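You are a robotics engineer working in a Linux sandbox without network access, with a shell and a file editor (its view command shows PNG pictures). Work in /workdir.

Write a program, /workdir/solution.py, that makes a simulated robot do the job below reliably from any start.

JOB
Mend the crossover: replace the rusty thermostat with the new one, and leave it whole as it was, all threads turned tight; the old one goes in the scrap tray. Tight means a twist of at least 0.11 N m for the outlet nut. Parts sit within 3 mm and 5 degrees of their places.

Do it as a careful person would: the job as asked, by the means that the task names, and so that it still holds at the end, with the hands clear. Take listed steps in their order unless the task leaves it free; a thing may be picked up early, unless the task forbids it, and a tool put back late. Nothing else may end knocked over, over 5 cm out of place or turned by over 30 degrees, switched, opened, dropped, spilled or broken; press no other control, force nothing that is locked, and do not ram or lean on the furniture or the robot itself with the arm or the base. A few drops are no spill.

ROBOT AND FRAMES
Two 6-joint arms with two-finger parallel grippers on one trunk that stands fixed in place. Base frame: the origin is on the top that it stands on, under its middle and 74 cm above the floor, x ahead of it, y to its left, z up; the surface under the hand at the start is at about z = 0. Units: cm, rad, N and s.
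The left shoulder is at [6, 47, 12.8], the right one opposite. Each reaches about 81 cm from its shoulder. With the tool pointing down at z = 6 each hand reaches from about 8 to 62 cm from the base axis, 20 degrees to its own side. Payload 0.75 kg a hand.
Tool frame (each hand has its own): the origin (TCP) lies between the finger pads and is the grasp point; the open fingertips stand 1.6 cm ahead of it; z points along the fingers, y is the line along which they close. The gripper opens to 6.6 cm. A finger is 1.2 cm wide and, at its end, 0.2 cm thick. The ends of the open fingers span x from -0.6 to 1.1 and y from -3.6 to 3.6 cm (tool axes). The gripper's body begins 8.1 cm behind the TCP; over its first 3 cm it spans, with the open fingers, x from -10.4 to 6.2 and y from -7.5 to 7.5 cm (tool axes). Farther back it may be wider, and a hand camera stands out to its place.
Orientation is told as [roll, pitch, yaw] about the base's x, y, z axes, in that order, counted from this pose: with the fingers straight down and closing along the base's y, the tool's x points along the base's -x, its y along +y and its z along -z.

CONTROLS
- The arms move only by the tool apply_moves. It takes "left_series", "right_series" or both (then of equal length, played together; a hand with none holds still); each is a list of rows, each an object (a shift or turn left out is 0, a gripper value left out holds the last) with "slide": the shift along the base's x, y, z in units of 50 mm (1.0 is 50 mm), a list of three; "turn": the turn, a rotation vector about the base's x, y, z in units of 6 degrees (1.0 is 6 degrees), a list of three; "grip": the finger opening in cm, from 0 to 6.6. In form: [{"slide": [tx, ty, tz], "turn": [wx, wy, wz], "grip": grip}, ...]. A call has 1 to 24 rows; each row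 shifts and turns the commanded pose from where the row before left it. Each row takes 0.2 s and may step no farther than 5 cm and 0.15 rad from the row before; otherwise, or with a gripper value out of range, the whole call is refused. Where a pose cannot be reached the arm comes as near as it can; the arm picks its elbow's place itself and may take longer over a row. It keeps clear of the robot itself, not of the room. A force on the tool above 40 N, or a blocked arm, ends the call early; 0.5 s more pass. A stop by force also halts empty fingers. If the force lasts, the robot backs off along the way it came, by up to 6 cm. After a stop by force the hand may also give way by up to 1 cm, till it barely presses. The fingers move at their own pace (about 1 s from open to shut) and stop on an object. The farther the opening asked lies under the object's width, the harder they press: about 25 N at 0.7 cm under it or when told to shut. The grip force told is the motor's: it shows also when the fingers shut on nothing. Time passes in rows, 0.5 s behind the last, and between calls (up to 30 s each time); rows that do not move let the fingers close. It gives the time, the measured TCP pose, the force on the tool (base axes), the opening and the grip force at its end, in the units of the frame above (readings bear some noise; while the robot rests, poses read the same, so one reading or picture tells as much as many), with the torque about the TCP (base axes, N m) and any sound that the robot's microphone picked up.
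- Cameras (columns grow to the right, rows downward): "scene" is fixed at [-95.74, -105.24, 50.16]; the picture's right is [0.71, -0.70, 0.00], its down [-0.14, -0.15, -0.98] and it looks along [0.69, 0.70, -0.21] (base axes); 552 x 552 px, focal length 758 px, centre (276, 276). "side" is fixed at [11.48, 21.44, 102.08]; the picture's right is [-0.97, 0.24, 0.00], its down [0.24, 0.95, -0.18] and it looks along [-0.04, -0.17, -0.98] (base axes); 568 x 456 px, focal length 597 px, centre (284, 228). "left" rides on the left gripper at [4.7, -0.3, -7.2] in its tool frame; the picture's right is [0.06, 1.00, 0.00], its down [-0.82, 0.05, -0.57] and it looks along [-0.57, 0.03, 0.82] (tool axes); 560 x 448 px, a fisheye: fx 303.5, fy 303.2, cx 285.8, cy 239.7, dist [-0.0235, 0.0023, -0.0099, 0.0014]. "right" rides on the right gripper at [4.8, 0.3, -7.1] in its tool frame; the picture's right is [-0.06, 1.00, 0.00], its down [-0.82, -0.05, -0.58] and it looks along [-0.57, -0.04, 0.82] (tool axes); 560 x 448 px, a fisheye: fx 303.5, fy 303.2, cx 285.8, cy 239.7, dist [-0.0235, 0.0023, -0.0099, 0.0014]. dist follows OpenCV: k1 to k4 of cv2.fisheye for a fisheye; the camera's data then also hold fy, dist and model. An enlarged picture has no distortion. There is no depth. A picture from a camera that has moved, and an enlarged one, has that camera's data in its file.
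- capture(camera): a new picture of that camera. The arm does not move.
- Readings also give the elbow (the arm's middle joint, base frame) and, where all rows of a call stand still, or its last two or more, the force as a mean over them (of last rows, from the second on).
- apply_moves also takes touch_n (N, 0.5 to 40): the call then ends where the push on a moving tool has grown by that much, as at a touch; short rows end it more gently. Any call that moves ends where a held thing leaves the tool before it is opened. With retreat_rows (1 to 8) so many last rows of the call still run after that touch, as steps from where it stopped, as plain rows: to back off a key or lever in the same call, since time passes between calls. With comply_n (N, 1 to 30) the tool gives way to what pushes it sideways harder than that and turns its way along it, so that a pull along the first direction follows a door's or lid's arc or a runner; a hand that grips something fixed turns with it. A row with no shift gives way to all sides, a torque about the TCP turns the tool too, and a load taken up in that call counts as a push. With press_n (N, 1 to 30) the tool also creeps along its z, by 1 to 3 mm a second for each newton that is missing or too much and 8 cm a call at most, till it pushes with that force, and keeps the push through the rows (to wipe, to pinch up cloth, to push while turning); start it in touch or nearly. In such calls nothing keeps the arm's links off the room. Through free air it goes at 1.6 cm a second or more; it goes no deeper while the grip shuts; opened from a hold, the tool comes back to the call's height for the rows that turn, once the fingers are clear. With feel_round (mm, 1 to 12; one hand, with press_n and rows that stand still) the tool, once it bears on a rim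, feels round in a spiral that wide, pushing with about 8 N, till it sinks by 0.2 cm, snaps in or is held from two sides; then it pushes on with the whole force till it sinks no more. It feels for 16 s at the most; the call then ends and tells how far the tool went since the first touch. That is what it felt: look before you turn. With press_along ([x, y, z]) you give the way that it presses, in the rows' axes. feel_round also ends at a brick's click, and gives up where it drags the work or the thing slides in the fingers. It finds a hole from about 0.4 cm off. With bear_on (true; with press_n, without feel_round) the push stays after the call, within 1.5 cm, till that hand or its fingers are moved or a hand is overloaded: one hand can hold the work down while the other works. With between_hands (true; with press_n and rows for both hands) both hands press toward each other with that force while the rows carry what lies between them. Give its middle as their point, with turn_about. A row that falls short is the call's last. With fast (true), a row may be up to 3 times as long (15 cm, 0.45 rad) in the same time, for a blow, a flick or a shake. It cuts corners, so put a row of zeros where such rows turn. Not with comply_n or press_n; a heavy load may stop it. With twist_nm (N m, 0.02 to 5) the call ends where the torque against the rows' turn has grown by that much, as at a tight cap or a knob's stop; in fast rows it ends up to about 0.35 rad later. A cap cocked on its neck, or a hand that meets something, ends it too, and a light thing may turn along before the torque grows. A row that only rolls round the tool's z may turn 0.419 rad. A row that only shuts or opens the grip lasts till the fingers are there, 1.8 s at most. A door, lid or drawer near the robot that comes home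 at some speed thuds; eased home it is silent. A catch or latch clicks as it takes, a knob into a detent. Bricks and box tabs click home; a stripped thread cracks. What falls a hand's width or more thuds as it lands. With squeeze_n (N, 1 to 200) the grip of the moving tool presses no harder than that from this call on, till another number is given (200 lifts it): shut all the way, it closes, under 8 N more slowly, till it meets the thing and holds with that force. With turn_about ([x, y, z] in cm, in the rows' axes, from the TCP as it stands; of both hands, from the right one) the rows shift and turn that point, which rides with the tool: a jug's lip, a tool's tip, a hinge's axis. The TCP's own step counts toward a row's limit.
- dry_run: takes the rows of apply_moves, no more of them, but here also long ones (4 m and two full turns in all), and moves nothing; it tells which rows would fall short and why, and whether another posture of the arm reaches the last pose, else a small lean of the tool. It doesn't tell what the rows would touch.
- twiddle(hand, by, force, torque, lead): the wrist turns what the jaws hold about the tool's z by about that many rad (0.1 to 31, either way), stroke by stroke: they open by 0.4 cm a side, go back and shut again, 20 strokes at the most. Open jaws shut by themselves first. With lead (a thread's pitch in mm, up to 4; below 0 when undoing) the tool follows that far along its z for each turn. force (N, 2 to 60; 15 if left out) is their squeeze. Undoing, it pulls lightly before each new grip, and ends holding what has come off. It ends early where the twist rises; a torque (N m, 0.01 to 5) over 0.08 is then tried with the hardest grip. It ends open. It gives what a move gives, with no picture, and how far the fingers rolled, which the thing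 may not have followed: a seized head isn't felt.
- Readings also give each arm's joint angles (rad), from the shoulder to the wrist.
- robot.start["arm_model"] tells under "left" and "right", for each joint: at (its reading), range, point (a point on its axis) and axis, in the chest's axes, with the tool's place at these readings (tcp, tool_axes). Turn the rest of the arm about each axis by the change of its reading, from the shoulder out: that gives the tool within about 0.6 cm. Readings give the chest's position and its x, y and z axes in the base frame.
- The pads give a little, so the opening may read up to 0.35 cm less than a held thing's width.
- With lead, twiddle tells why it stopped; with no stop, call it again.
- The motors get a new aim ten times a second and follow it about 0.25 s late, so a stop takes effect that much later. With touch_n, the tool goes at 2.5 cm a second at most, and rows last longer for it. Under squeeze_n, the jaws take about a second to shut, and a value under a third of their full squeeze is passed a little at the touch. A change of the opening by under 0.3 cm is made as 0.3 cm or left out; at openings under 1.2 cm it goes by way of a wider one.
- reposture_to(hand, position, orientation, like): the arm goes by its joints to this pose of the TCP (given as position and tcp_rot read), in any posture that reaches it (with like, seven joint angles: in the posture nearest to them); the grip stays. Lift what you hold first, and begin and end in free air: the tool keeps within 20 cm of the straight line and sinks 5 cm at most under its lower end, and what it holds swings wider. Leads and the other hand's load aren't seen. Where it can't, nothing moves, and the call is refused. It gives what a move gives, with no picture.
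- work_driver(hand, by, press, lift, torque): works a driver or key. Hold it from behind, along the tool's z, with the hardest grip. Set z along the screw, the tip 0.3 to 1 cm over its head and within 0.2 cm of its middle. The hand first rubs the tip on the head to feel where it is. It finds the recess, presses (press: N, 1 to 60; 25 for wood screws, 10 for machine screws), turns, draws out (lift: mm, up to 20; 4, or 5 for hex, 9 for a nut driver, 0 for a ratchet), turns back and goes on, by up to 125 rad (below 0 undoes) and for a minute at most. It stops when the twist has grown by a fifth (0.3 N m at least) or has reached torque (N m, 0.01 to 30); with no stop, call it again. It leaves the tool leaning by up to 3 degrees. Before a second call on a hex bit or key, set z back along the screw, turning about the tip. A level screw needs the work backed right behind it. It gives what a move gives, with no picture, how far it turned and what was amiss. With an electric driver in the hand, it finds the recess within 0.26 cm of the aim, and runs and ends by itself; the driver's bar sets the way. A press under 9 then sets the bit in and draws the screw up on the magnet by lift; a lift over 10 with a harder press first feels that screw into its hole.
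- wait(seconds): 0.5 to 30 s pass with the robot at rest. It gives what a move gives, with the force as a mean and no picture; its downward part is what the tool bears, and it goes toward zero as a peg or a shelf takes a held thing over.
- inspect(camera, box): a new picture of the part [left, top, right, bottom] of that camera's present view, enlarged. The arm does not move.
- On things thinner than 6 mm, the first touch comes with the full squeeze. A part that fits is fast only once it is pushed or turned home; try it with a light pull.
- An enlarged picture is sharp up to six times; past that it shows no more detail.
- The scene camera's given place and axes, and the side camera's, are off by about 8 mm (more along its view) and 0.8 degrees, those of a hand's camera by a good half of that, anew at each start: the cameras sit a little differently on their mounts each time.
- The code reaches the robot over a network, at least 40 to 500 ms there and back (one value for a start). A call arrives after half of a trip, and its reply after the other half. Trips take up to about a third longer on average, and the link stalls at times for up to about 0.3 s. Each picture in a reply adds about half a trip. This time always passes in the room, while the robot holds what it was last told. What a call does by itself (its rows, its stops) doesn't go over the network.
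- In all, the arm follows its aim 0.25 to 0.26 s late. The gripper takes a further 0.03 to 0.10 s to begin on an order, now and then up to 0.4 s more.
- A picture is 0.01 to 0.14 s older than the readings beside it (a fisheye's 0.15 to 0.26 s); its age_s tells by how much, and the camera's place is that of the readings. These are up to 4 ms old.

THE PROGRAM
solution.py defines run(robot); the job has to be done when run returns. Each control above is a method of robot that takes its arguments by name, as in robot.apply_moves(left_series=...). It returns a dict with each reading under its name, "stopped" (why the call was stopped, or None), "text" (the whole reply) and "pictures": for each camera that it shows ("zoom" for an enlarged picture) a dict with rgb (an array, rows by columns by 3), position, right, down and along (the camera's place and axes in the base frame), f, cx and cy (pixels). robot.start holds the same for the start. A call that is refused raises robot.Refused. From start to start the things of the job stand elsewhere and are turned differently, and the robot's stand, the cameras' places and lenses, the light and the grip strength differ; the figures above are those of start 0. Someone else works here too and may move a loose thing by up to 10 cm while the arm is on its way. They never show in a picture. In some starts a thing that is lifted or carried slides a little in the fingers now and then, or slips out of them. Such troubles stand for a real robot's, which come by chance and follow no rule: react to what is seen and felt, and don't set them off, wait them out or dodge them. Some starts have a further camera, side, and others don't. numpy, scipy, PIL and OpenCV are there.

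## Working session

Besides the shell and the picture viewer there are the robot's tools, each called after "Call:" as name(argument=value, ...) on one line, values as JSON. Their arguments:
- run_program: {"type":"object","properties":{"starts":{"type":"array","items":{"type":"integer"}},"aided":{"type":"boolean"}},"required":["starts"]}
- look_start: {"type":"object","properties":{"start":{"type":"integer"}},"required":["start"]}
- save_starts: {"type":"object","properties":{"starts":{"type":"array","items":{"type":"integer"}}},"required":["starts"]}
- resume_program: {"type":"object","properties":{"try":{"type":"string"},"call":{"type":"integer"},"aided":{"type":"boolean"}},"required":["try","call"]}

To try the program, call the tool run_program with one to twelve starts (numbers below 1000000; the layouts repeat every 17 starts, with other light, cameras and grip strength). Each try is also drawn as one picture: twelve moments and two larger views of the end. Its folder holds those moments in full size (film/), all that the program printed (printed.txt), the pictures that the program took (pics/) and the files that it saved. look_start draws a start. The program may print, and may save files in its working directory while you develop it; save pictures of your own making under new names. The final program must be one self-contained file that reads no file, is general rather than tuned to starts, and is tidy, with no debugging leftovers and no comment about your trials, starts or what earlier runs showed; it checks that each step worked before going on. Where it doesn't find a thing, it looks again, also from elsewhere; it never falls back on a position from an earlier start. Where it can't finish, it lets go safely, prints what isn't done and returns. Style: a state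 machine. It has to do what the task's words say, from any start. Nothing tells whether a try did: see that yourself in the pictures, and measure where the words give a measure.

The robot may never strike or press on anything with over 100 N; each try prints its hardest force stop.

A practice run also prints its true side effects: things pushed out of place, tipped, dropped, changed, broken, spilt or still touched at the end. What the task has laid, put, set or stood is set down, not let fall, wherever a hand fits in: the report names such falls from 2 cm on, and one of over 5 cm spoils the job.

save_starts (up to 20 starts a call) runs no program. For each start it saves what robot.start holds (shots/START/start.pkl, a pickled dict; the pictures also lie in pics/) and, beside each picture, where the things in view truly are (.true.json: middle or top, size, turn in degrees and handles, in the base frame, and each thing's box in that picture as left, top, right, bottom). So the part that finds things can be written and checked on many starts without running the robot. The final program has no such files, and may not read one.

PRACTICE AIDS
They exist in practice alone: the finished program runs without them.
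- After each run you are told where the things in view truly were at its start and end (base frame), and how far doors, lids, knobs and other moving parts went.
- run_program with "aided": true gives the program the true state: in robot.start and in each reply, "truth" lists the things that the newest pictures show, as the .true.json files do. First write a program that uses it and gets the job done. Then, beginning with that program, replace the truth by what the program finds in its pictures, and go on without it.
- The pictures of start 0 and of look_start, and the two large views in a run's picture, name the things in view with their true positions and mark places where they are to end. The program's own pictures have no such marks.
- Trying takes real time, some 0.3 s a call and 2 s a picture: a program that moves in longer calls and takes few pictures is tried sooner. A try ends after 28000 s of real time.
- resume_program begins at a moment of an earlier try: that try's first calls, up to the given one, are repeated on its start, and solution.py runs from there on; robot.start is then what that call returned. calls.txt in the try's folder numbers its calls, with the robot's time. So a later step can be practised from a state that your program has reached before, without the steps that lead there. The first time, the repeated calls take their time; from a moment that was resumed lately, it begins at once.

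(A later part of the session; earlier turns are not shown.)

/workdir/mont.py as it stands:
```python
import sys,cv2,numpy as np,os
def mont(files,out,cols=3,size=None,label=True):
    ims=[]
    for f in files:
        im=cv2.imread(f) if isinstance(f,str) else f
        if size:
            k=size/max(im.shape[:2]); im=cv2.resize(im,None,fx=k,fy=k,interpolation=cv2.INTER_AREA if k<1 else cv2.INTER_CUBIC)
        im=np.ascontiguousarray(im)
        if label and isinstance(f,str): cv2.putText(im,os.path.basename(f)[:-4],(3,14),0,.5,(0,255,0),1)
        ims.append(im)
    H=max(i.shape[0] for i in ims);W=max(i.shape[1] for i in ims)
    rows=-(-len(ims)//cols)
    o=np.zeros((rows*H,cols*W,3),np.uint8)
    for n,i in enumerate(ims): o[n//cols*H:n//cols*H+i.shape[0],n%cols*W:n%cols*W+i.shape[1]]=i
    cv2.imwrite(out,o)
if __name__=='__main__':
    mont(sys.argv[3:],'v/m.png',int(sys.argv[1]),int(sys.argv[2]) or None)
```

```bash
cd /workdir; cat src/e_bench.py src/f_plan.py
```

```text
# ---------------------------------------------------------------- what is known of the bench

SEATED, THREADED = "home in its place", "on its thread, but not tight"
ASKEW, ASTRAY = "at its place, but not home", "elsewhere on top of the crossover"
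HELD, LOOSE, SCRAPPED, LOST = "in a hand", "on the bench", "in the scrap tray", "not found"
LEVELS = (0, 1, 2, 3.2, 5.3, FACE_Z, SEAT_Z)
LYING = 25 * DEG
PITCH, THREAD_TURNS, NUT_GRIP_Z = 0.125, 6.0, 0.4


@dataclass(eq=False)
class Thing:
    name: str
    shape: list
    folds: int                  # it looks the same so many times in a turn
    seat: np.ndarray = None     # its pose in the whole crossover
    grasps: list = ()           # poses of the hand in its own frame, each with a cost
    width: float = 0.0          # what the jaws read on it
    gap: float = 0.0            # how far they open around it
    waist: tuple = (0.0, 0.0)   # height and width at which it is taken when it lies over
    clear: float = 0.0          # how high over its seat it is free of the crossover
    mouth: float = 0.0          # how high over its seat the close fit begins
    snug: float = 0.0           # how far off the axis it can be in that fit
    place: str = LOST
    pose: np.ndarray = None
    arm: Arm = None             # the arm that holds it,
    held: np.ndarray = None     # and its pose in that hand
    turns: float = 0.0          # of a nut: how far it is from tight

    @property
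    def mounted(self):
        return self.place in (SEATED, THREADED, ASKEW, ASTRAY)

    @property
    def radius(self):
        return np.linalg.norm(corners(self.shape)[:, :2], axis=1).max()

    def alike(self, T):
        return [T @ spin(2 * np.pi * k / self.folds) for k in range(self.folds)]

    def squared(self):
        """Its pose without the small tilt that a measurement leaves."""
        if tilt(self.pose) > 4 * DEG:
            return self.pose
        waist = self.waist[0] * Z
        return pose(apply(self.pose, waist) - waist) @ spin(heading(self.pose))

    def holds(self, at):
        """The ways to take it when it lies at that pose: the hand's pose in its frame, a cost, the width and the opening."""
        if tilt(at) < LYING:
            return [(T @ grasp, cost, self.width, self.gap) for grasp, cost in self.grasps for T in self.alike(HERE)]
        height, width = self.waist
        frame = pose(apply(at, height * Z)) @ spin(np.arctan2(at[1, 2], at[0, 2]))
        depth = min(0.7, frame[2, 3] - 0.45)
        return [(inv(at) @ frame @ hand_at((0, 0, 0), yaw, way * lean * DEG) @ pose((-TIP_X, 0, depth)),
                 abs(lean - min(tilt(at) / DEG / 2, 45)) / 4, width, min(width + 1.6, OPEN))
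                for yaw, way in ((0, 1), (np.pi, -1)) for lean in (-10, 0, 10, 20, 30, 45)]

    def holds_well(self):
        """Whether it lies in the hand about as one of its grasps has it."""
        misses = [between(T @ grasp @ TIP, inv(self.held) @ TIP) for grasp, _ in self.grasps for T in self.alike(HERE)]
        return any(norm(miss[:2]) < 0.3 + 0.1 * self.radius and abs(miss[2]) < 0.3 + 0.1 * self.radius
                   and norm(miss[3:5]) < 8 * DEG for miss in misses)

    def off_seat(self):
        """How far its middle is beside and above its place in the crossover, and by what angles it is tilted and turned."""
        miss = (self.pose - self.seat) @ [0, 0, self.waist[0], 1]
        turned = wrap(heading(self.pose) - heading(self.seat), 2 * np.pi / self.folds)
        return norm(miss[:2]), miss[2], tilt(self.pose), abs(turned)

    def sits_well(self):
        aside, above, tilted, turned = self.off_seat()
        return aside < self.snug + 0.05 and above < 0.25 and tilted * self.radius < 0.12 and (turned < 4 * DEG or self.shape in (NUT, RING))


def leaning(tip, yaw, cost=0.0):
    """Grasps with the middle of the pads at tip: upright, or leaning to gain reach or room."""
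    return [(hand_at(tip, yaw, lean * DEG) @ pose(-TIP_X * X), cost + abs(lean) / 12) for lean in (0, 10, -10, 20, -20)]


def make_nut(side):
    seat = pose((side * STUD_X, 0, SEAT_Z)) @ spin(30 * DEG)
    return Thing("outlet nut", NUT, 6, seat, [(hand_at((0, 0, NUT_GRIP_Z), 0), 0)], width=1.2, gap=2.4, waist=(0.65, 1.45),
                 clear=0.95, mouth=1.05, snug=0.25, place=SEATED, pose=seat)


def make_outlet():
    seat = pose(FACE_Z * Z)
    return Thing("water outlet", OUTLET, 1, seat, leaning((0, 0, 1.9), 90 * DEG), width=4.88, gap=OPEN, waist=(2.6, 4.88),
                 clear=2.25, mouth=2.25, snug=0.2, place=SEATED, pose=seat)


def make_ring():
    seat = pose(6.85 * Z)
    return Thing("seal ring", RING, 2, seat, leaning((0, 2.4, 0.5), 0) + leaning((0, 2.4, 0.5), np.pi), width=0.48, gap=1.25,
                 waist=(0.5, 5.2), clear=2.2, mouth=0.15, snug=0.1, place=SEATED, pose=seat)


def make_thermostat(name, shape, place):
    seat = pose(4.2 * Z)
    return Thing(name, shape, 2, seat, leaning((0, 0, 3.45), 0), width=1.2, gap=2.6, waist=(2.57, 5.3),
                 clear=2.8, mouth=0.3, snug=0.12, place=place, pose=seat if place == SEATED else None)


class Bench:
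    """The things, where they are, and how much room there is between them."""

    def __init__(self):
        self.nuts, self.outlet, self.ring = [make_nut(1), make_nut(-1)], make_outlet(), make_ring()
        self.old, self.new = make_thermostat("rusty thermostat", RUSTY, SEATED), make_thermostat("new thermostat", SHINY, LOST)
        self.tray, self.holder = Thing("scrap tray", TRAY, 2), Thing("holder", HOLDER, 4)
        self.leaflet, self.mast = Thing("leaflet", LEAFLET, 1), Thing("mast", MAST, 1)
        self.stack = [self.old, self.new, self.ring, self.outlet]
        self.things = self.nuts + self.stack + [self.tray, self.holder, self.leaflet, self.mast]
        self.grid = self.free = None

    def lost(self):
        return [thing for thing in self.stack + self.nuts + [self.tray] if thing.place == LOST]

    def parts(self, *but):
        return [(thing.shape, thing.arm.pose @ thing.held if thing.place == HELD else thing.pose)
                for thing in self.things if thing.place != LOST and thing not in but]

    def others(self, *but):
        return [(CROSSOVER, HERE)] + self.parts(*but)

    def obstacles(self, *but):
        return self.others(*but) + ([] if self.mast.place == LOST else [(TRUNK, self.mast.pose)])

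    def in_hand(self, arm):
        return next((thing for thing in self.things if thing.place == HELD and thing.arm is arm), None)

    def room(self, points, *but, most=4.0):
        """How far each point is from the nearest obstacle, up to most."""
        room = np.full(len(points), most)
        for shape, T in self.obstacles(*but):
            local = apply(inv(T), points)
            for solid in solids(shape):
                near = np.linalg.norm(local - solid.middle, axis=1) < solid.radius + most
                if near.any():
                    room[near] = np.minimum(room[near], (local[near] @ solid.planes[:, :3].T + solid.planes[:, 3]).max(1))
        return room

    def chart_free(self, shots):
        chart = Chart(shots, self.obstacles(), (0, 0), 45, 1)
        self.grid, self.free = chart.grid, chart.level("bench", 0)[0] > 0.55

    def bare_around(self, *but):
        """For each point of the grid: how far around it the bench is bare."""
        room = cv2.distanceTransform(self.free.astype(np.uint8), cv2.DIST_L2, 5)
        for height in (0.5, 2.6):
            room = np.minimum(room, self.room(self.grid.reshape(-1, 3) + height * Z, *but, most=8.0).reshape(room.shape))
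        return room

    def is_bare(self, spot, thing, shot):
        """Whether the shot shows nothing in the way of setting the thing down there. If it does, the spot is given up."""
        chart = Chart([shot], self.obstacles(), spot, thing.radius + 1, 0.3)
        bench, seen = chart.level("bench", 0)
        covered = (bench < 0.3) & (seen > 0.99) & (np.linalg.norm(chart.grid - spot * [1, 1, 0], axis=2) < thing.radius + 1)
        if covered.sum() * chart.step ** 2 > 0.8:
            self.free &= np.linalg.norm(self.grid - chart.grid[covered].mean(0), axis=2) > 4
            return False
        return True

    def see(self, thing, shot, slack):
        """Measures a thing that should be within about slack of where it was. Returns whether it is there.

        The size of a small thing tells its distance but roughly, so along the line of sight it stays near where it was.
        """
        tipping = 0.04 if thing.place not in (LOOSE, SCRAPPED) else 0.015 if tilt(thing.pose) < 4 * DEG else 0.1
        turning = 1e-4 if thing is self.ring else min(slack / thing.radius, 0.25)
        rising = 0.002 if thing.place == SEATED and thing is self.old else min(slack, 0.25)
        fit = measure(thing.shape, thing.pose, [slack, slack, rising, tipping, tipping, turning], [shot], self.others(thing))
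        if not fit.found(expected=True):
            return False
        middle, spread = thing.waist[0] * Z, np.array([slack / 2, slack / 2, rising])
        sight = apply(fit.pose, middle) - shot.camera[:3, 3]
        way, moved = unit(sight) / spread, (apply(fit.pose, middle) - apply(thing.pose, middle)) / spread
        sureness = 400 * thing.radius / norm(sight) ** 2
        thing.pose = pose(-unit(sight) * (way @ moved) / (way @ way + sureness ** 2)) @ fit.pose
        return True

    def find(self, thing, shots, middle, half, fallen=False):
        """Searches a square of the bench for a thing. One that may have fallen can lie in any way, and on other things.

        Returns whether it was found; if not, its pose is the best guess.
        """
        step, fits = float(np.clip(thing.radius / 6, 0.3, 1.5)), []
        count = 12 if thing.radius < 10 else 36
        slack = [step, step, 0.5] + [0.15 if fallen else 0.02] * 2 + [2 / count]
        for guesses in self.guesses(thing, shots, middle, half, step, count, fallen):
            near = sorted(shots, key=lambda shot: shot.distance(apply(guesses[0], corners(thing.shape))))[:3]
            fit = max((measure(thing.shape, guess, slack, near, self.others(thing), seeds=1) for guess in guesses),
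                      key=lambda fit: fit.evidence() * (1 - 0.06 * tilt(fit.pose)))
            turns = np.arange(6 * fallen) / 6 * 2 * np.pi / thing.folds
            fits.append(max([fit] + [measure(thing.shape, fit.pose @ spin(turn), slack, near, self.others(thing)) for turn in turns],
                            key=Fit.evidence))
            if fits[-1].found() and fits[-1].match > 0.7:
                break
        found = [fit for fit in fits if fit.found()]
        if fits:
            thing.pose = max(found or fits[:1], key=Fit.evidence).pose
        if thing is self.ring and tilt(thing.pose) > np.pi / 2:
            thing.pose = thing.pose @ pose(Z, rot(X * np.pi))
        thing.place = self.place_of(thing) if found else LOST
        return bool(found)

    def guesses(self, thing, shots, middle, half, step, count, fallen):
        """Groups of poses that the colours in the shots suggest. Bright metal on the crossover's face has to be tried out."""
        misleading = (thing.shape[0].stuff, "paper")
        known = [([solid for solid in solids(shape) if solid.stuff in misleading or not fallen and solid.stuff not in ("wood", "red")], T)
                 for shape, T in self.obstacles(thing)]
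        chart = Chart(shots, known, middle, half, step)
        lies, possible = [], []
        for level in LEVELS if fallen else [0]:
            under = chart.grid.reshape(-1, 3) + (level - 0.3) * Z
            borne = self.room(under, thing) < thing.radius / 2 if level else np.ones(len(under), bool)
            for down in (rests(thing.shape) if fallen else [-Z]) * bool(borne.any()):
                for k in range(count // thing.folds if abs(down[2]) > 0.99 else count):
                    lies.append(raised(spin(2 * np.pi * k / count) @ laid(thing.shape, HERE, down), level))
                    possible.append(borne.reshape(chart.grid.shape[:2]))
        if fallen and norm(middle[:2] - thing.seat[:2, 3]) < 6:
            yield [raised(thing.seat, height) for height in np.arange(0, thing.clear, 0.7)]
        yield from chart.places(thing.shape, lies, 3, np.array(possible))
        if fallen and thing is self.new and norm(middle[:2]) < 10:
            yield [pose(point) @ spin(heading(thing.pose)) for point in box(np.arange(-5, 5.1, 1.25), np.arange(-3, 3.1, 1.2), [FACE_Z])]

    def place_of(self, thing):
        """What the pose at which a thing was found means for the job."""
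        middle = apply(thing.pose, thing.waist[0] * Z)
        if thing is self.old and self.tray.place != LOST and (np.abs(apply(inv(self.tray.pose), middle)) < (7, 6, 4)).all():
            return SCRAPPED
        if thing.seat is None or norm(middle[:2]) > 8 or middle[2] < 6:
            return LOOSE
        aside, above, tilted, _ = thing.off_seat()
        thing.turns = float(np.clip(above / PITCH, 0, THREAD_TURNS))
        return ASKEW if aside < 0.4 and tilted < 15 * DEG else ASTRAY


# ---------------------------------------------------------------- choosing grasps, spots and ways

HOVER, CRUISE_Z = 4.5, 11.5
NEVER = 1e6
FINGER_POINTS = {side: np.vstack([scattered(solid.wires(0.5), 22) for solid in FINGERS[side]]) for side in (-1, 1)}


def hand_points(width):
    return np.vstack([FINGER_POINTS[side] + side * width / 2 * Y for side in (-1, 1)] + [HAND_BODY])


class Planner:
    def __init__(self, bench, arms):
        self.bench, self.arms = bench, arms

    def crowding(self, T, width, *but):
        """0 where the hand has all the room that it likes, 1 where it touches something."""
        local = hand_points(width)
        points = apply(T, local)
        liked = np.interp(-local[:, 2], [-TIP_Z, 4, 7], [0.3, 1.5, 3.5])
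        return float(np.clip(1 - np.minimum(self.bench.room(points, *but), points[:, 2]) / liked, 0, None).max())

    def strain(self, arm, T, width, *but):
        """What it costs the arm to work at T."""
        q = arm.solve(T)
        if q is None or arm.solve(raised(T, HOVER + 0.5), q) is None:
            return NEVER
        crowding = self.crowding(T, width, *but)
        if crowding > 0.9:
            return NEVER
        stretched, straight, wound = max(1.2 - q[2], 0), max(0.5 - abs(q[4]), 0), max(np.abs(q[[3, 5]]).max() - 2.6, 0)
        return 12 * crowding ** 2 + 4 * stretched ** 2 + 5 * straight + 4 * wound

    def grasps(self, thing, at):
        """All the arms and holds by which the thing can be taken at that pose, each with its cost."""
        choices = [(cost + self.strain(arm, at @ grasp, gap, thing), arm, grasp, width, gap)
                   for arm in self.arms for grasp, cost, width, gap in thing.holds(at)]
        return sorted((choice for choice in choices if choice[0] < NEVER), key=lambda choice: choice[0])

    def grasp(self, thing, goals):
        """The best arm and hold for taking the thing on to one of the goals or, without any, to bare bench."""
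        choices = []
        for cost, arm, grasp, width, gap in self.grasps(thing, thing.squared())[:12]:
            onward = [self.strain(arm, goal @ grasp, gap, thing, self.bench.tray) for goal in goals]
            if not goals and tilt(thing.pose) < LYING:
                onward = [choice[0] for choice in self.spots(thing, arm, inv(grasp), [-Z])]
            choices.append((cost + min(onward + [50]), arm, grasp, width, gap))
        return self.best(choices, "no hand can get at the " + thing.name)

    def goal(self, thing, goals):
        """The goal at which the held thing is put most easily, or None."""
        costs = [self.strain(thing.arm, goal @ inv(thing.held), thing.gap, thing, self.bench.tray) for goal in goals]
        return goals[int(np.argmin(costs))] if min(costs) < NEVER else None

    def spots(self, thing, arm, held, downs, shunned=()):
        """Poses on bare bench for a thing held so, with one of these ways down and away from the shunned points; with costs."""
        grid, room, choices = self.bench.grid, self.bench.bare_around(thing), []
        reach = np.linalg.norm((grid - apply(arm.base, arm.pivots[0]))[..., :2], axis=2)
        remote = ((reach - 38) / 14) ** 2 + 0.12 * np.linalg.norm(grid, axis=2) + NEVER * (reach > 62)
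        for point in shunned:
            remote += 0.2 * np.maximum(8 + thing.radius - np.linalg.norm(grid - point * [1, 1, 0], axis=2), 0) ** 2
        for down in downs:
            for turn in np.arange(-150, 181, 30) * DEG:
                lie = spin(turn) @ laid(thing.shape, thing.pose, down)
                footprint = np.round(scattered(apply(lie, corners(thing.shape))[:, :2], 24)).astype(int)
                around = np.min([np.roll(room, -offset, (0, 1)) for offset in footprint], 0)
                awkward = remote + 0.2 * np.maximum(5 - around, 0) ** 2 + NEVER * (around < 1.3)
                for _ in range(3):
                    k = np.unravel_index(awkward.argmin(), awkward.shape)
                    if awkward[k] < NEVER:
                        goal = pose(grid[k]) @ lie
                        strain = self.strain(arm, goal @ inv(held), max(thing.gap, arm.width + 1.5 if arm.shut else 0), thing)
                        choices.append((awkward[k] + strain + 0.2 * abs(turn) + 15 * tilt(goal), goal))
                        awkward[np.linalg.norm(grid - grid[k], axis=2) < 6] = NEVER
        return choices

    def parking(self, thing):
        """A pose on bare bench for the held thing: upright, or else lying so that it can be righted from there.

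        It keeps out of the way of the new thermostat, and a nut leaves the outlet its place.
        """
        new, outlet = self.bench.new, self.bench.outlet
        shunned = [new.pose[:3, 3]] * (new.place == LOOSE)
        if outlet.mounted and not new.mounted:
            for arm in self.arms:
                spots = self.spots(outlet, arm, inv(outlet.grasps[0][0]), [-Z], shunned[:1])
                shunned += [min(spots, key=lambda spot: spot[0])[1][:3, 3]] if spots else []
        downs = [down for down in rests(thing.shape) if (thing.held[:3, :3] @ down)[2] > np.cos(55 * DEG)]
        choices = []
        for cost, goal in self.spots(thing, thing.arm, thing.held, downs, shunned):
            if tilt(goal) > LYING and cost < NEVER:
                cost += min([50] + [choice[0] for choice in self.grasps(thing, goal)])
            choices.append((cost, goal))
        return self.best(choices, "there is no room to set the %s down" % thing.name)[0]

    def strokes(self, nut, arms):
        """The arm for turning a nut, and the yaws between which the jaws can swing, both square to its flats."""
        choices = []
        for arm in arms:
            for first in heading(nut.pose if nut.mounted else nut.seat) + np.arange(6) * 60 * DEG:
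                T = hand_at(nut.seat[:3, 3] + 0.5 * Z, first)
                q = arm.solve(T)
                cost, worst = self.strain(arm, T, nut.gap, nut), 0
                for span in range(20, 241, 20):
                    if cost >= NEVER or max(abs(q[5]), abs(q[5] + arm.side * span * DEG)) > 2.9:
                        break
                    worst = max(worst, self.crowding(hand_at(tip_of(T), first + span * DEG), nut.gap, nut))
                    if span % 60 == 0 and worst < 0.9:
                        choices.append((4 * max(1.6 - q[2], 0) + 12 * worst ** 2 + 480 / span, arm, first, span * DEG))
        return self.best(choices, "no hand has room to turn the nut")

    def viewpoints(self, spot, height):
        """Two poses, from different sides, at which a hand's camera has a free view of a spot on the bench."""
        choices = []
        for arm in self.arms:
            for yaw in np.arange(8) * 45 * DEG:
                for back, extra in ((0, 0), (0, 5), (0, 10), (10, 0)):
                    T = pose(spot) @ spin(yaw) @ hand_at((2 - back, 0, height + extra), 0, 15 * DEG)
                    cost = self.strain(arm, raised(T, -3), OPEN) + 0.3 * (back + extra) + 20 * bool(self.bench.in_hand(arm))
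                    choices.append((cost, arm, T))
        arm, T = self.best(choices, "no hand can look there")
        across = [choice for choice in choices if choice[1] is arm and 1.2 < norm(between(T, choice[2])[3:]) < 2.6 and choice[0] < NEVER]
        return [(arm, T)] + ([self.best(across, "")] if across else [])

    def route(self, arm, target, width):
        """Readings that lead up, and readings that lead on across and down to target with the jaws at that width."""
        end = arm.solve(target)
        if end is None:
            raise Trouble("a pose is out of the %s arm's reach" % arm.name)
        thing = self.bench.in_hand(arm)
        local = hand_points(width)
        if thing:
            local = np.vstack([local, apply(thing.held, scattered(corners(thing.shape), 40))])
        hanging = max(local[:, 2].max() - TIP_Z, 0) + 7 * bool(self.bench.lost())
        choices = []
        for height in CRUISE_Z + hanging + np.array([0, 3, 7, 16]):
            up, down = arm.column(arm.q, height), arm.column(end, height)
            count = int(np.ceil(np.abs((down[-1] - up[-1]) / [0.05, 0.05, 0.07, 0.2, 0.2, 0.2]).max())) + 1
            for bulge in (0, 0.2):
                across = np.linspace(up[-1], down[-1], count)
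                across[:, 0] -= bulge * np.sin(np.linspace(0, np.pi, count))
                room = self.bench.room(np.vstack([apply(arm.true(q)[0], local) for q in across]), thing, most=3.0)
                room = room.reshape(count, -1).min(1)
                cost = NEVER * (room.min() < 0.3) + ((3 - room) ** 2).sum() + 0.15 * height + 8 * bulge
                choices.append((cost, up[1:], list(across[1:-1]) + down[::-1]))
        return self.best(choices, "there is no free way for the %s arm" % arm.name)

    @staticmethod
    def best(choices, otherwise):
        cost, *choice = min(choices, key=lambda choice: choice[0], default=[NEVER])
        if cost >= NEVER:
            raise Trouble(otherwise)
        return choice
```

```bash
cd /workdir; cat src/g_job.py
```

```text
# ---------------------------------------------------------------- the job

# Poses of the left hand in the base frame, mirrored for the right: the tips' x, y and z, then yaw and pitch in degrees.
HOME = (25, 36, 26, -120, 0)
LOOKOUTS = [(17, 9, 27, 0, 15), (22, 24, 28, -90, 10), (26, 24, 28, -140, 10)]
MORE_LOOKOUTS = [(26, 17, 26, -30, 10), (12, 24, 28, -60, 10), (34, 36, 28, 0, 20)]
LOOKOUT_SLACK, NUT_SQUEEZE, TIGHT = 0.8, 33, 0.22
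TRIES = 7


class Job:
    """A state machine: what is known of the bench decides the next state, so a step that fails is simply met again."""

    def __init__(self, robot):
        self.robot = robot
        self.arms = [Arm(robot, "left"), Arm(robot, "right")]
        self.bench = Bench()
        self.plan = Planner(self.bench, self.arms)
        self.surveyed, self.checked, self.away = False, False, set()
        self.tries = Counter()

    def run(self):
        while True:
            self.recover()
            state, thing = self.next_state()
            if state is None:
                return self.finish("Done: the new thermostat is in, both nuts are tight, the old one is in the scrap tray.")
            self.tries[state, thing] += 1
            if self.tries[state, thing] > TRIES:
                return self.finish("Not done: " + "; ".join(self.left_to_do()) + ".")
            try:
                self.enter(state, thing)
            except (Trouble, self.robot.Refused) as trouble:
                print("%s: %s" % (state.__name__, trouble))

    def enter(self, state, thing):
        state(thing)

    def next_state(self):
        bench = self.bench
        if not self.surveyed:
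            return self.survey, None
        if bench.lost():
            return self.search, bench.lost()[0]
        due, stack = self.due(), bench.stack
        if due is None:
            return None if self.checked else self.check, None
        self.checked = False
        over = [thing for thing in stack[stack.index(due) + 1:] + bench.nuts if thing.mounted] if due in stack else []
        for thing in bench.things:
            if thing.place == HELD:
                if thing is not due or over or not thing.holds_well() or self.plan.goal(thing, self.goals(thing)) is None:
                    return self.park, thing
                return self.scrap if thing is bench.old else self.fit, thing
        thing = over[-1] if over else due
        if thing in bench.nuts and thing.place in (SEATED, THREADED, ASKEW):
            return self.screw if thing is due and thing.place == THREADED else self.unscrew, thing
        return self.take, thing

    def due(self):
        """The first thing that is not yet where it has to end."""
        return next((thing for thing in self.bench.stack + self.bench.nuts if not self.is_done(thing)), None)

    def is_done(self, thing):
        return thing.place == (SCRAPPED if thing is self.bench.old else SEATED)

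    def goals(self, thing):
        if thing is self.bench.old:
            return [pose(self.bench.tray.pose[:3, 3] * [1, 1, 0] + 0.4 * Z) @ spin(k * 45 * DEG) for k in range(8)]
        return thing.alike(thing.seat)

    def left_to_do(self):
        notes = ["the %s is still %s" % (thing.name, thing.place) 
                 for thing in self.bench.stack + self.bench.nuts if not self.is_done(thing)]
        return notes or ["the mended crossover could not be checked"]

    # ---- states

    def survey(self, _):
        """Finds the crossover, learns from it how the arms truly stand, and finds what else is on the bench."""
        bench, shots = self.bench, []
        for arm in self.arms:
            self.go_home(arm)
        for arm in self.arms:
            self.away.add(arm)
            for lookout in LOOKOUTS + MORE_LOOKOUTS:
                if not arm.oriented:
                    arm.follow([arm.solve(arm.station(*lookout))])
                    arm.orient(arm.look(), bench.parts(bench.outlet))
            if not arm.oriented:
                raise Trouble("the crossover was not found")
            for lookout in LOOKOUTS:
                arm.follow([arm.solve(arm.station(*lookout))])
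                shots.append(self.look(arm))
            self.go_home(arm)
        guess = nudged(self.arms[0].base, between(self.arms[0].base, self.arms[1].base) / 2)
        fit = measure(MAST, guess, [1, 1, 0.5, 0.001, 0.001, 0.02], shots, bench.others(bench.mast))
        bench.mast.pose, bench.mast.place = fit.pose if fit.match > 0.4 else guess, LOOSE
        for thing in (bench.leaflet, bench.tray, bench.holder, bench.new):
            bench.find(thing, shots, 0 * Z, 48)
        bench.chart_free(shots)
        self.surveyed = True

    def search(self, thing):
        """Looks for a thing from two sides where it was last, each time from higher up, and in between all over the bench."""
        bench, attempt = self.bench, self.tries[self.search, thing]
        if thing.pose is None or attempt % 3 == 0:
            shots = [self.look_from(arm, arm.station(*lookout)) for arm in self.arms for lookout in LOOKOUTS + MORE_LOOKOUTS]
            found = bench.find(thing, shots, 0 * Z, 48)
        else:
            spot = apply(thing.pose, thing.shape[0].middle) * [1, 1, 0]
            height = (9 if attempt % 3 == 1 and norm(spot) > 15 else 16) + 0.6 * thing.radius
            shots = [self.look_from(arm, T) for arm, T in self.plan.viewpoints(spot, height)]
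            found = bench.find(thing, shots, spot, height + 3, fallen=thing.seat is not None)
        if not found:
            raise Trouble("the %s was not found" % thing.name)
        self.tries[self.search, thing] = 0

    def take(self, thing):
        onward = thing is self.due() and tilt(thing.pose) < LYING
        arm, grasp, width, gap = self.plan.grasp(thing, self.goals(thing) if onward else ())
        self.close_in(arm, thing, lambda: thing.squared() @ grasp, gap)
        arm.settle(thing.squared() @ grasp)
        arm.grip(0)
        if abs(arm.width - width) > 0.3 + 0.05 * width:
            thing.place = LOST
            raise Trouble("the jaws did not close on the " + thing.name)
        self.lift(arm, thing)

    def park(self, thing):
        for _ in range(3):
            goal = self.plan.parking(thing)
            self.travel(thing.arm, raised(goal, HOVER) @ inv(thing.held))
            if self.bench.is_bare(goal[:3, 3], thing, self.watch(thing)):
                return self.set_down(thing, goal, LOOSE)
        raise Trouble("the spots for the %s were taken" % thing.name)

    def scrap(self, thing):
        tray = self.bench.tray
        goal = self.plan.goal(thing, self.goals(thing))
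        within = inv(tray.pose) @ goal
        for height, slack in ((CRUISE_Z, 1.2), (HOVER, 0.4)):
            self.travel(thing.arm, raised(goal, height) @ inv(thing.held))
            self.confirm(tray, self.watch(thing), slack)
            goal[:2, 3] = (tray.pose @ within)[:2, 3]
        self.set_down(thing, goal, SCRAPPED)

    def fit(self, thing):
        """Lowers the held thing into its place; a nut is also started on its thread."""
        arm, is_nut = thing.arm, thing in self.bench.nuts
        if is_nut:
            _, first, span = self.plan.strokes(thing, [arm])
            goal = pose(thing.seat[:3, 3]) @ spin(heading(hand_at((0, 0, 0), first + span) @ thing.held))
        else:
            goal = self.plan.goal(thing, self.goals(thing))
        self.travel(arm, raised(goal, thing.clear + 1.5) @ inv(thing.held))
        self.watch(thing)
        if not thing.holds_well():
            raise Trouble("the %s has slid in the fingers" % thing.name)
        for _ in range(6):
            arm.move(raised(goal, thing.mouth + 0.7) @ inv(thing.held), pace=0.4)
            self.watch(thing)
            if self.offer(thing, goal):
                break
        else:
            raise Trouble("the %s does not go into its place" % thing.name)
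        if is_nut:
            return self.start_thread(thing, span)
        if thing.mouth > 1:
            arm.move(raised(arm.pose, -thing.off_seat()[1] - 0.3), pace=0.2)
        self.let_go(thing, ASKEW)
        if thing.sits_well():
            thing.place = SEATED

    def unscrew(self, nut):
        arm, first, span = self.take_stand(nut, 0)
        nut.place = THREADED if nut.place == SEATED else nut.place
        while nut.turns < THREAD_TURNS + 3:
            first = self.seize(arm, nut, first)
            self.turn(arm, nut, span)
            if nut.turns > THREAD_TURNS - 0.7 and self.comes_up(arm):
                return self.lift(arm, nut)
            arm.grip(nut.gap)
            arm.roll(-span)
        nut.turns = THREAD_TURNS - 1
        raise Trouble("the nut does not come off")

    def screw(self, nut):
        arm, first, span = self.take_stand(nut, 1)
        last = first + span
        while nut.turns > -3:
            last = self.seize(arm, nut, last)
            tight = self.tighten(arm, nut, span)
            arm.grip(nut.gap)
            if tight:
                arm.move(raised(arm.pose, 2), pace=0.5)
                self.confirm(nut, self.look(arm), 0.2)
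                nut.place, nut.turns = (SEATED, 0.0) if nut.sits_well() else (ASKEW, max(nut.turns, 0.0))
                return
            arm.roll(span)
        nut.turns = 1.0
        raise Trouble("the nut does not get tight")

    def check(self, _):
        """Tries each nut once more, and looks at the outlet and at the scrap."""
        bench = self.bench
        for nut in bench.nuts:
            self.screw(nut)
        for thing in (bench.outlet, bench.old):
            arm, T = self.plan.viewpoints(thing.pose[:3, 3] * [1, 1, 0], 18)[0]
            shot = self.look_from(arm, T)
            self.confirm(thing, shot, 0.3 if thing.mounted else 1.0)
            if thing.mounted and not thing.sits_well():
                thing.place = ASKEW
        self.checked = True

    def finish(self, report):
        """Sets down what is still held, takes the hands clear and reports."""
        for arm in self.arms:
            for _ in range(3):
                try:
                    self.recover()
                    if self.bench.in_hand(arm):
                        self.park(self.bench.in_hand(arm))
                    self.go_home(arm)
                    break
                except (Trouble, self.robot.Refused) as trouble:
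                    print("finish: %s" % trouble)
        print(report)

    def recover(self):
        """After any stop: each arm gets a known command, and a hand that holds nothing on purpose lets go."""
        for arm in self.arms:
            thing = self.bench.in_hand(arm)
            if not arm.anchored:
                arm.rest()
                arm.anchor()
            if thing and arm.width < arm.held_width - 0.3:
                thing.pose, thing.place = arm.pose @ thing.held, LOST
            if arm.shut and not self.bench.in_hand(arm):
                arm.grip(min(arm.width + 1, OPEN))

    # ---- going and looking

    def go_home(self, arm):
        home = arm.station(*HOME)
        arm.follow(sum(self.plan.route(arm, home, arm.width), []) if self.surveyed else [arm.solve(home)])
        self.away.discard(arm)

    def travel(self, arm, target, width=None):
        """Only one arm works at a time: the other goes home first. The jaws take their new width high up."""
        for other in self.away - {arm}:
            self.go_home(other)
        self.away.add(arm)
        same_width = width is None or abs(width - arm.width) < 0.25
        step = between(arm.pose, target)
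        if same_width and norm(step[:2]) < 1.5 and norm(step[3:]) < 0.2:
            return arm.move(target)
        up, onward = self.plan.route(arm, target, arm.width if same_width else width)
        if same_width:
            return arm.follow(up + onward)
        if up:
            arm.follow(up)
        arm.grip(width)
        arm.follow(onward)

    def look(self, arm):
        """A picture, by which the arm first corrects where it thinks it is."""
        view, outlet = arm.look(), self.bench.outlet
        if outlet.place == SEATED and outlet.pose is outlet.seat:
            arm.locate(view, [(CROSSOVER, HERE), (OUTLET, outlet.seat)], self.bench.parts(outlet))
        else:
            arm.locate(view, [(CROSSOVER, HERE)], self.bench.parts())
        return arm.shot(view)

    def look_from(self, arm, T):
        self.travel(arm, T, None if self.bench.in_hand(arm) else OPEN)
        return self.look(arm)

    def confirm(self, thing, shot, slack):
        if not self.bench.see(thing, shot, slack):
            thing.place = LOST
            raise Trouble("the %s is not where it was" % thing.name)

    def watch(self, thing):
        """Measures how the held thing lies in the hand, and with that where it is."""
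        arm = thing.arm
        shot = self.look(arm)
        thing.pose = arm.pose @ thing.held
        if not (self.bench.see(thing, shot, 0.2) or self.bench.see(thing, shot, 0.7)):
            raise Trouble("the %s was not made out in the hand" % thing.name)
        thing.held = inv(arm.pose) @ thing.pose
        return shot

    # ---- handling

    def close_in(self, arm, thing, grasp, gap):
        """Comes down over the hand's pose grasp(), measuring the thing twice on the way."""
        self.travel(arm, raised(grasp(), HOVER), gap)
        self.confirm(thing, self.look(arm), 0.2 if thing.place == SEATED else LOOKOUT_SLACK)
        top = apply(thing.pose, thing.shape[1].points)[:, 2].max()
        arm.move(raised(grasp(), max(top + 0.7 - tip_of(grasp())[2], 1.4)), pace=0.5)
        self.confirm(thing, self.look(arm), 0.2)

    def lift(self, arm, thing):
        rise = thing.clear + 1.2 if thing.mounted else 2.5
        thing.arm, thing.held, thing.place = arm, inv(arm.pose) @ thing.pose, HELD
        arm.held_width = arm.width
        arm.move(raised(arm.pose, rise), pace=0.3)
        self.watch(thing)

    def set_down(self, thing, goal, place):
        arm = thing.arm
        arm.move(raised(goal, 1.2) @ inv(thing.held), pace=0.5)
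        arm.move(raised(goal, -0.1) @ inv(thing.held), pace=0.2)
        for _ in range(4):
            height = tip_of(arm.pose)[2]
            arm.sink(0.45)
            if height - tip_of(arm.pose)[2] < 0.22:
                break
        self.let_go(thing, place)

    def let_go(self, thing, place):
        """Opens the hand, draws it up and measures where the thing has stayed."""
        arm = thing.arm
        arm.ease()
        thing.pose, thing.place = arm.pose @ thing.held, place
        arm.grip(min(arm.held_width + thing.gap - thing.width, OPEN))
        arm.move(raised(arm.pose, 3.2), pace=0.4)
        self.confirm(thing, self.look(arm), 0.3)

    def offer(self, thing, goal):
        """Centres the held thing just over its place and lets it down. Returns whether it went in."""
        arm = thing.arm
        turn = wrap(heading(goal) - heading(arm.pose @ thing.held))
        if abs(turn) * thing.radius > 0.06 and thing is not self.bench.ring:
            arm.twist(turn)
        lead = thing.shape[0].middle * Z
        arm.align(apply(thing.held, lead), apply(goal, lead))
        wanted = max(thing.mouth - 0.5, 0)
        arm.sink(apply(arm.pose @ thing.held, lead)[2] - apply(goal, lead)[2] - wanted + 0.2)
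        if thing is self.bench.new:
            arm.wiggle(0.4, 0.35)
        self.watch(thing)
        aside, above, _, _ = thing.off_seat()
        return aside < thing.snug and above < wanted + 0.42

    # ---- nuts

    def take_stand(self, nut, end):
        """Brings the open jaws over the nut, at the first (0) or the last (1) yaw of their strokes."""
        arm, first, span = self.plan.strokes(nut, self.arms)
        self.close_in(arm, nut, lambda: self.on_flats(nut, first + end * span), nut.gap)
        return arm, heading(self.on_flats(nut, first)[:3, :3] @ DOWN), span

    @staticmethod
    def on_flats(nut, yaw):
        height = NUT_GRIP_Z + PITCH * np.clip(nut.turns, 0, THREAD_TURNS)
        return hand_at(nut.seat[:3, 3] + height * Z, yaw + wrap(heading(nut.pose) - yaw, 60 * DEG))

    def seize(self, arm, nut, yaw):
        """Shuts the jaws on two flats of the nut; their width tells if they met its corners or its flange."""
        for _ in range(3):
            target = self.on_flats(nut, yaw)
            arm.settle(target)
            arm.grip(0, NUT_SQUEEZE)
            width = arm.width
            if abs(width - nut.width) < 0.12:
                return heading(target[:3, :3] @ DOWN)
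            arm.grip(nut.gap)
            arm.move(raised(target, 1.6), pace=0.5)
            self.confirm(nut, self.look(arm), 0.3)
        raise Trouble("the jaws do not get the nut's flats")

    @staticmethod
    def turn(arm, nut, angle):
        arm.roll(angle)
        nut.turns += angle / (2 * np.pi)
        nut.pose = pose(nut.seat[:3, 3] + PITCH * np.clip(nut.turns, 0, THREAD_TURNS) * Z) @ spin(heading(nut.pose) + angle)

    @staticmethod
    def comes_up(arm):
        """A light pull on the gripped nut, and another if it gives."""
        height = tip_of(arm.pose)[2]
        for rise in (0.13, 0.4):
            arm.sink(-0.65)
            if tip_of(arm.pose)[2] - height < rise:
                return False
        return True

    def start_thread(self, nut, span):
        arm = nut.arm
        nut.turns = THREAD_TURNS
        self.turn(arm, nut, -span)
        if self.comes_up(arm):
            raise Trouble("the nut has not caught its thread")
        arm.ease()
        nut.place = THREADED
        arm.grip(nut.gap)

    def tighten(self, arm, nut, span):
        """One stroke home, in small steps once the nut is nearly down. Returns whether it got tight.

        A tight nut takes more torque than the wrist's own friction, and at last pries the jaws apart.
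        """
        step = span if nut.turns - span / (2 * np.pi) > 0.6 else 10 * DEG
        width = arm.width
        for _ in range(round(span / step)):
            self.turn(arm, nut, -step)
            if arm.torque - np.median(arm.idle_torques) > TIGHT or arm.width - width > 0.08:
                return True
            arm.idle_torques.append(arm.torque)
        return False


def run(robot):
    Job(robot).run()
```

```bash
cd /workdir; cat dev/hook.py; cat dev/off.py; cat dev/t14.py; cat dev/lg.sh; cat build.py; cat dev/ed.py
```

```text
# ---- dev logging
import pickle,io,traceback,json
np.set_printoptions(precision=2,suppress=True,linewidth=200); cv2.setNumThreads(1)
class Rec:
    def __init__(s,robot,first=0):
        s.r=robot; s.start=robot.start; s.Refused=robot.Refused; s.n=first; s.out=open('dev.txt','w'); s.last=dict(robot.start); s.truth=robot.start.get('truth'); s.W=None
    def __getattr__(s,name):
        def f(**k):
            r=getattr(s.r,name)(**k); s.n+=name!='dry_run'; s.last.update(r)
            if r.get('truth'): s.truth=r['truth']
            if r['stopped']: say('!STOP',name,r['stopped'])
            for line in r['text'].split('\n'):
                if name not in('capture','inspect') and not line.startswith(('t:','left_','right_','chest','stops so','left joints','right joints')) and not (r['stopped'] and r['stopped'][:20] in line): say('!TEXT',line)
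            return r
        return f
def say(*a): print('[%d %.0f]'%(REC.n,REC.last.get('t',0)),*a,file=REC.out,flush=True)
def Pt(T): return 'none' if T is None else '%s y%.0f t%s'%(T[:3,3].round(2),heading(T)/DEG,(T[:2,2]*57.3).round(1) if tilt(T)<.5 else round(tilt(T)/DEG))
def tru(thing):
    if REC.W is None or not REC.truth: return ''
    c=[t for t in REC.truth if thing.name[:9] in t['name'] and 'centre' in t]
    if not c or thing.pose is None: return ''
    t=min(c,key=lambda t:norm(apply(inv(REC.W),t['centre'])-thing.pose[:3,3])); p=apply(inv(REC.W),t['centre'])
    return '| T (%.1f %.1f %.1f) y%.0f t%s'%(p[0],p[1],t['foot_top_z'][0]-REC.W[2,3],wrap(t['yaw']*DEG-heading(REC.W))/DEG,t.get('tilt'))
def wrapm(cls,name):
    def deco(g):
        f=getattr(cls,name)
        def h(*a,**k): return g(f,*a,**k)
        h.__name__=name; setattr(cls,name,h)
    return deco
LAST={}; SHORT={eval(k):k.lower() for k in "SEATED THREADED ASKEW ASTRAY HELD LOOSE SCRAPPED LOST".split()}
_measure=measure
def measure(*a,**k):
    LAST['fit']=f=_measure(*a,**k); return f
def draw(fit,name,k=2):
    ms=fit.marks(500*len(fit.sights))
    if not ms: return
    m=ms[-1]; im=cv2.resize(m.view.rgb[:,:,::-1].astype(np.uint8),None,fx=k,fy=k,interpolation=cv2.INTER_CUBIC); d,c=m.edges(2)
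    for p,g in zip(m.pixels,(np.abs(d)<1.2)&(c>.3)): cv2.circle(im,tuple(np.round(((p+.5)*k-.5)*8).astype(int)),5,(0,255,0) if g else (255,0,255),-1,cv2.LINE_AA,3)
    c=((m.pixels.min(0)+m.pixels.max(0))/2*k).astype(int); r=int(max(np.ptp(m.pixels,axis=0).max()*k*.65,110))
    os.makedirs('o',exist_ok=True); cv2.imwrite('o/%04d_%s.jpg'%(REC.n,name),im[max(c[1]-r,0):c[1]+r,max(c[0]-r,0):c[0]+r])
@wrapm(View,'__init__')
def _(f,v,*p): f(v,*p); v.picture=p
View.__reduce__=lambda v:(View,v.picture)
class Pk(pickle.Pickler):
    def persistent_id(s,o):
        if isinstance(o,Rec): return 'REC'
        if isinstance(o,type) and globals().get(o.__name__) is o: return o.__name__
        if type(o) is list:
            for k in ('NUT','RING','OUTLET','TRAY','HOLDER','LEAFLET','MAST','CROSSOVER','RUSTY','SHINY'):
                if globals().get(k) is o: return k
            for k in (-1,1):
                if FINGERS[k] is o: return 'FINGERS[%d]'%k
class Un(pickle.Unpickler):
    def persistent_load(s,k): return eval(k)
def dump(o,name):
    os.makedirs('s',exist_ok=True)
    with open('s/%04d_%s.pkl'%(REC.n,name),'wb') as f: Pk(f).dump(o)
@wrapm(Bench,'see')
def _(f,b,thing,shots,slack,*a):
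    if SAVE: dump((b,thing,shots,slack),'see')
    ok=f(b,thing,shots,slack,*a); fit=LAST['fit']; draw(fit,thing.name[:3])
    say('   see' if ok else '!  UNSEEN',thing.name[:5],SHORT[thing.place],Pt(thing.pose if ok else fit.pose),'m%.2f l%.2f'%(fit.match,fit.likeness),('H%s'%(inv(thing.arm.pose@TIP)@thing.pose)[:3,3] if thing.place==HELD else ''),tru(thing)); return ok
@wrapm(Bench,'find')
def _(f,b,thing,shots,*a,fallen=False):
    a=a+(fallen,)
    if len(shots)!=6 or thing is b.new: dump((b,thing,shots,a),'find')
    t=time.process_time(); ok=f(b,thing,shots,*a); say('   find',thing.name[:5],ok,Pt(thing.pose),'%.0fs'%(time.process_time()-t),tru(thing)); return ok
@wrapm(Arm,'locate')
def _(f,a,*k):
    P=a.pose; ok=f(a,*k); d=between(P@TIP,a.pose@TIP); say('      loc',a.name[0],int(ok),'tip',tip_of(a.pose),'d',d[:3],(d[3:]/DEG).round(1)); return ok
@wrapm(Arm,'grip')
def _(f,a,*k):
    f(a,*k)
    if k[0]==0: say('     grip',a.name[0],a.width,a.squeeze,'tip',tip_of(a.pose))
@wrapm(Arm,'roll')
def _(f,a,*k):
    f(a,*k)
    if a.shut: say('      roll %.0f w %.2f lag %.2f tq %.2f'%(k[0]/DEG,a.width,abs(a.aim[5]-a.q[5])/DEG,a.torque),tip_of(a.pose))
@wrapm(Arm,'sink')
def _(f,a,d):
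    p=tip_of(a.pose); f(a,d); say('      sink %.2f'%d,tip_of(a.pose)-p)
@wrapm(Arm,'shift')
def _(f,a,j,ax,p,g):
    q=a.q; t=np.linalg.lstsq(a.levers(p)[np.ix_(ax,j)],(g-apply(a.pose,p))[ax],rcond=0.05)[0]; f(a,j,ax,p,g)
    print(json.dumps(dict(n=REC.n,arm=a.name,j=j,t=(t/DEG).round(3).tolist(),got=((a.q-q)/DEG).round(3).tolist(),q=q.round(3).tolist(),shut=a.shut)),file=open('shift.txt','a'))
@wrapm(Arm,'anchor')
def _(f,a):
    p=tip_of(a.pose); f(a)
    if norm(tip_of(a.pose)-p)>0.15: say('!anchor moved',tip_of(a.pose)-p)
@wrapm(Arm,'align')
def _(f,a,p,g,*k):
    n=REC.n; f(a,p,g,*k); say('      align',REC.n-n,(apply(a.pose,p)-g))
@wrapm(Job,'next_state')
def _(f,job): dump((job,REC.W),'job'); return f(job)
@wrapm(Job,'enter')
def _(f,job,state,thing):
    say('#',state.__name__,thing.name if thing else '',job.tries[state,thing],'cpu %.0f'%time.process_time())
    try: f(job,state,thing)
    except Exception as e: say('!TROUBLE',repr(e)[:300],[x.name for x in traceback.extract_tb(e.__traceback__) if len(x.name)>1][1:]); raise
SAVE=True
def run(robot):
    global REC
    if RESUME:
        REC=Rec(robot,int(RESUME[1])); job,REC.W=Un(open('/workdir/runs/%s/s/%04d_job.pkl'%(RESUME[0],REC.n),'rb')).load(); job.tries=Counter()
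        for t,u in zip(sorted(job.bench.things,key=lambda t:t.name),sorted(Bench().things,key=lambda t:t.name)):
            for k,v in vars(u).items():
                if k not in ('place','pose','arm','held','turns','seat'): setattr(t,k,v)
    else:
        REC=Rec(robot); job=Job(REC)
        if REC.truth:
            n=[t for t in REC.truth if t['name']=='outlet nut']; c=np.mean([t['centre'] for t in n],0); REC.W=pose([c[0],c[1],np.mean(n[0]['foot_top_z'])-8.85],rot(Z*n[0]['yaw']*DEG))
    if RESUME and len(RESUME)>2: exec(open(RESUME[2]).read(),dict(globals(),job=job))
    else: job.run()
    say('# END cpu %.0f'%time.process_time())
exec(open('/workdir/dev/core.py').read())
class Rec: pass
REC=Rec()
class Un(pickle.Unpickler):
    def persistent_load(s,k): return eval(k)
def load(f): return Un(open(f,'rb')).load()
def Pt(T): return 'none' if T is None else '%s y%.0f t%s'%(T[:3,3].round(2),heading(T)/DEG,(T[:2,2]*57.3).round(1) if tilt(T)<.5 else round(tilt(T)/DEG))

_vi=View.__init__
def _i(v,p,n=None):
    v.p=p
    if n is not None: _vi(v,p,n)
View.__init__=_i
def _ss(s,d):
    s.__dict__.update(d)
    if not hasattr(s.view,'rgb'): _vi(s.view,s.view.p,np.vstack([apply(T,sh[0].core(.5,.7)) for sh,T,_ in s.fingers]))
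Shot.__setstate__=_ss
exec(open('/workdir/dev/off.py').read())
def get(s):
    S,W,truth,bases=pickle.load(open(f'/workdir/dev/sv_{s}.pkl','rb')); o=[]
    for p,c,f in S:
        f=[(FINGERS[k],T,m) for k,(sh,T,m) in zip((-1,1),f)]; o.append(Shot(View(p,np.vstack([apply(T,sh[0].core(.5,.7)) for sh,T,_ in f])),c,f))
    return o,W,{t['name']:(inv(W)@pose(t['centre'])@spin(t['yaw']*DEG)) for t in truth if 'centre' in t},bases
def survey(s):
    shots,W,T,bases=get(s); b=Bench(); o=str(s)
    guess=nudged(bases[0],between(*bases)/2); b.mast.pose,b.mast.place=measure(MAST,guess,[1,1,.5,.001,.001,.02],shots,b.others(b.mast)).pose,LOOSE
    for t,n in ((b.leaflet,'thermostat leaflet'),(b.tray,'scrap tray'),(b.holder,'thermostat holder'),(b.new,'new thermostat')):
        ok=b.find(t,shots,0*Z,48); o+=' %s %d %.1f'%(t.name[:4],ok,norm((t.pose-T[n])[:2,3]) if n in T and t.pose is not None else -1)
    b.chart_free(shots); print(o,b.free.sum()); return b
if __name__=='__main__':
    import core
    ims=[]
    for s in sys.argv[1:]:
        b=survey(s); r=b.room(b.grid.reshape(-1,3)+.5*Z).reshape(b.free.shape)<0
        ims.append(cv2.resize(np.dstack([b.free*255,r*150,r*0]).astype(np.uint8).transpose(1,0,2)[::-1],None,fx=2,fy=2,interpolation=0))
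    cv2.imwrite('/workdir/v/b.png',np.vstack([np.hstack(ims[i:i+6]) for i in range(0,len(ims),6)]))
#!/bin/bash
# lg.sh RUN FROM TO
grep -v ' loc ' /workdir/runs/$1/dev.txt | sed 's/^\[\([0-9]*\) [0-9]*\] */\1 /; s/  */ /g' | awk -v a=$2 -v b=$3 '$1>=a && $1<=b' | awk '$2=="roll"{printf "R%s/%s/%s ",$3,$5,$7; next} $2=="grip"{printf "G%s ",$4; next} $2=="align"{printf "a%s ",$3; next} {print}' | cut -c1-${4:-220}
import glob,sys
s=open('src/header.txt').read()+''.join(open(f).read() for f in sorted(glob.glob('src/[a-z]_*.py')))
if 'final' not in sys.argv:
    s="import os\nos.environ['OMP_NUM_THREADS']=os.environ['OPENBLAS_NUM_THREADS']='1'\n"+s+"\nRESUME=%r\n"%(sys.argv[1:] or None)+open('dev/hook.py').read()
open('solution.py','w').write(s)
def sub(f,a,b):
    f='/workdir/'+(f if '/' in f else [x for x in __import__('glob').glob('src/%s_*.py'%f)][0]); s=open(f).read(); assert s.count(a)==1,(f,s.count(a),a); open(f,'w').write(s.replace(a,b))
```

```bash
cd /workdir/dev; cat core.py; cat t21.py; ls sv_*; time python3 t14.py 0 1 2 5 6 7 9 12 13 14 16 33
```

```text
import os
os.environ.setdefault('OMP_NUM_THREADS','1'); os.environ.setdefault('OPENBLAS_NUM_THREADS','1')
import glob,sys,pickle,time,json
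sys.path.insert(0,'/workdir')
from mont import mont
for _f in sorted(glob.glob('/workdir/src/[a-z]_*.py')): exec(compile(open(_f).read(),_f,'exec'))
np.set_printoptions(precision=3,suppress=True,linewidth=200)
def overlay(fit,k=1,n=700,crop=None):
    out={}
    for m in fit.marks(n*len(fit.sights)):
        if id(m.view) not in out: out[id(m.view)]=cv2.resize(m.view.rgb[:,:,::-1].astype(np.uint8),None,fx=k,fy=k,interpolation=cv2.INTER_CUBIC)
        im=out[id(m.view)]; d,c=m.edges(2)
        for p,g in zip(m.pixels,(np.abs(d)<1.2)&(c>.3)): cv2.circle(im,tuple(np.round(((p+.5)*k-.5)*8).astype(int)),5,(0,255,0) if g else (255,0,255),-1,cv2.LINE_AA,3)
    return list(out.values())
def toolpose(s,h): return pose(s[h+'_position'],Rotation.from_euler('xyz',s[h+'_tcp_rot']).as_matrix()@np.diag([-1.,1,-1]))
def work_true(truth):
    n=[t for t in truth if t['name']=='outlet nut']; c=np.mean([t['centre'] for t in n],0)
    return pose([c[0],c[1],np.mean(n[0]['foot_top_z'])-8.85],rot(Z*n[0]['yaw']*DEG))
__name__='x'; exec(open('/workdir/dev/t14.py').read())
_m=measure; FF=[]
def measure(*a,**k):
    FF.append(_m(*a,**k)); FF[-1].shape=a[0]; return FF[-1]
ims=[]
for s in ('33','16'):
    FF.clear(); b=survey(s)
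    print([(Pt(f.pose)[:26],round(f.match,2),round(f.likeness,2),int(f.length)) for f in FF if f.shape is LEAFLET and f.found()])
    print([(Pt(f.pose)[:22],round(f.match,2),round(f.likeness,2),int(f.length)) for f in FF if f.shape is SHINY][::6])
    ims+=overlay([f for f in FF if f.pose is b.leaflet.pose][0])[:3]
cv2.imwrite('../v/a.png',cv2.resize(np.hstack(ims[:5]),None,fx=.55,fy=.55,interpolation=3))
sv_0.pkl
sv_1.pkl
sv_12.pkl
sv_13.pkl
sv_14.pkl
sv_16.pkl
sv_2.pkl
sv_33.pkl
sv_5.pkl
sv_6.pkl
sv_7.pkl
sv_9.pkl
0 leaf 1 0.1 scra 1 0.6 hold 1 0.4 new  1 0.2 3638
1 leaf 1 0.2 scra 1 0.1 hold 1 0.5 new  1 0.4 3505
2 leaf 1 0.6 scra 1 0.4 hold 1 0.4 new  1 0.2 3758
5 leaf 1 0.5 scra 1 0.4 hold 1 0.3 new  1 0.1 3232
6 leaf 1 -1.0 scra 1 0.2 hold 1 0.3 new  1 0.2 3539
7 leaf 1 0.3 scra 1 0.1 hold 1 0.5 new  0 0.1 3708
9 leaf 1 -1.0 scra 1 0.1 hold 1 0.3 new  1 0.4 3281
12 leaf 1 0.1 scra 1 0.1 hold 1 0.4 new  1 0.2 3691
13 leaf 1 0.2 scra 1 0.6 hold 1 0.4 new  1 0.1 3712
14 leaf 1 -1.0 scra 1 0.2 hold 1 0.5 new  1 0.3 3566
16 leaf 1 -1.0 scra 1 0.6 hold 1 0.5 new  0 0.5 3521
33 leaf 1 -1.0 scra 1 0.4 hold 1 0.4 new  0 31.5 3514
real	1m19.834s
user	1m19.386s
sys	0m0.265s
```

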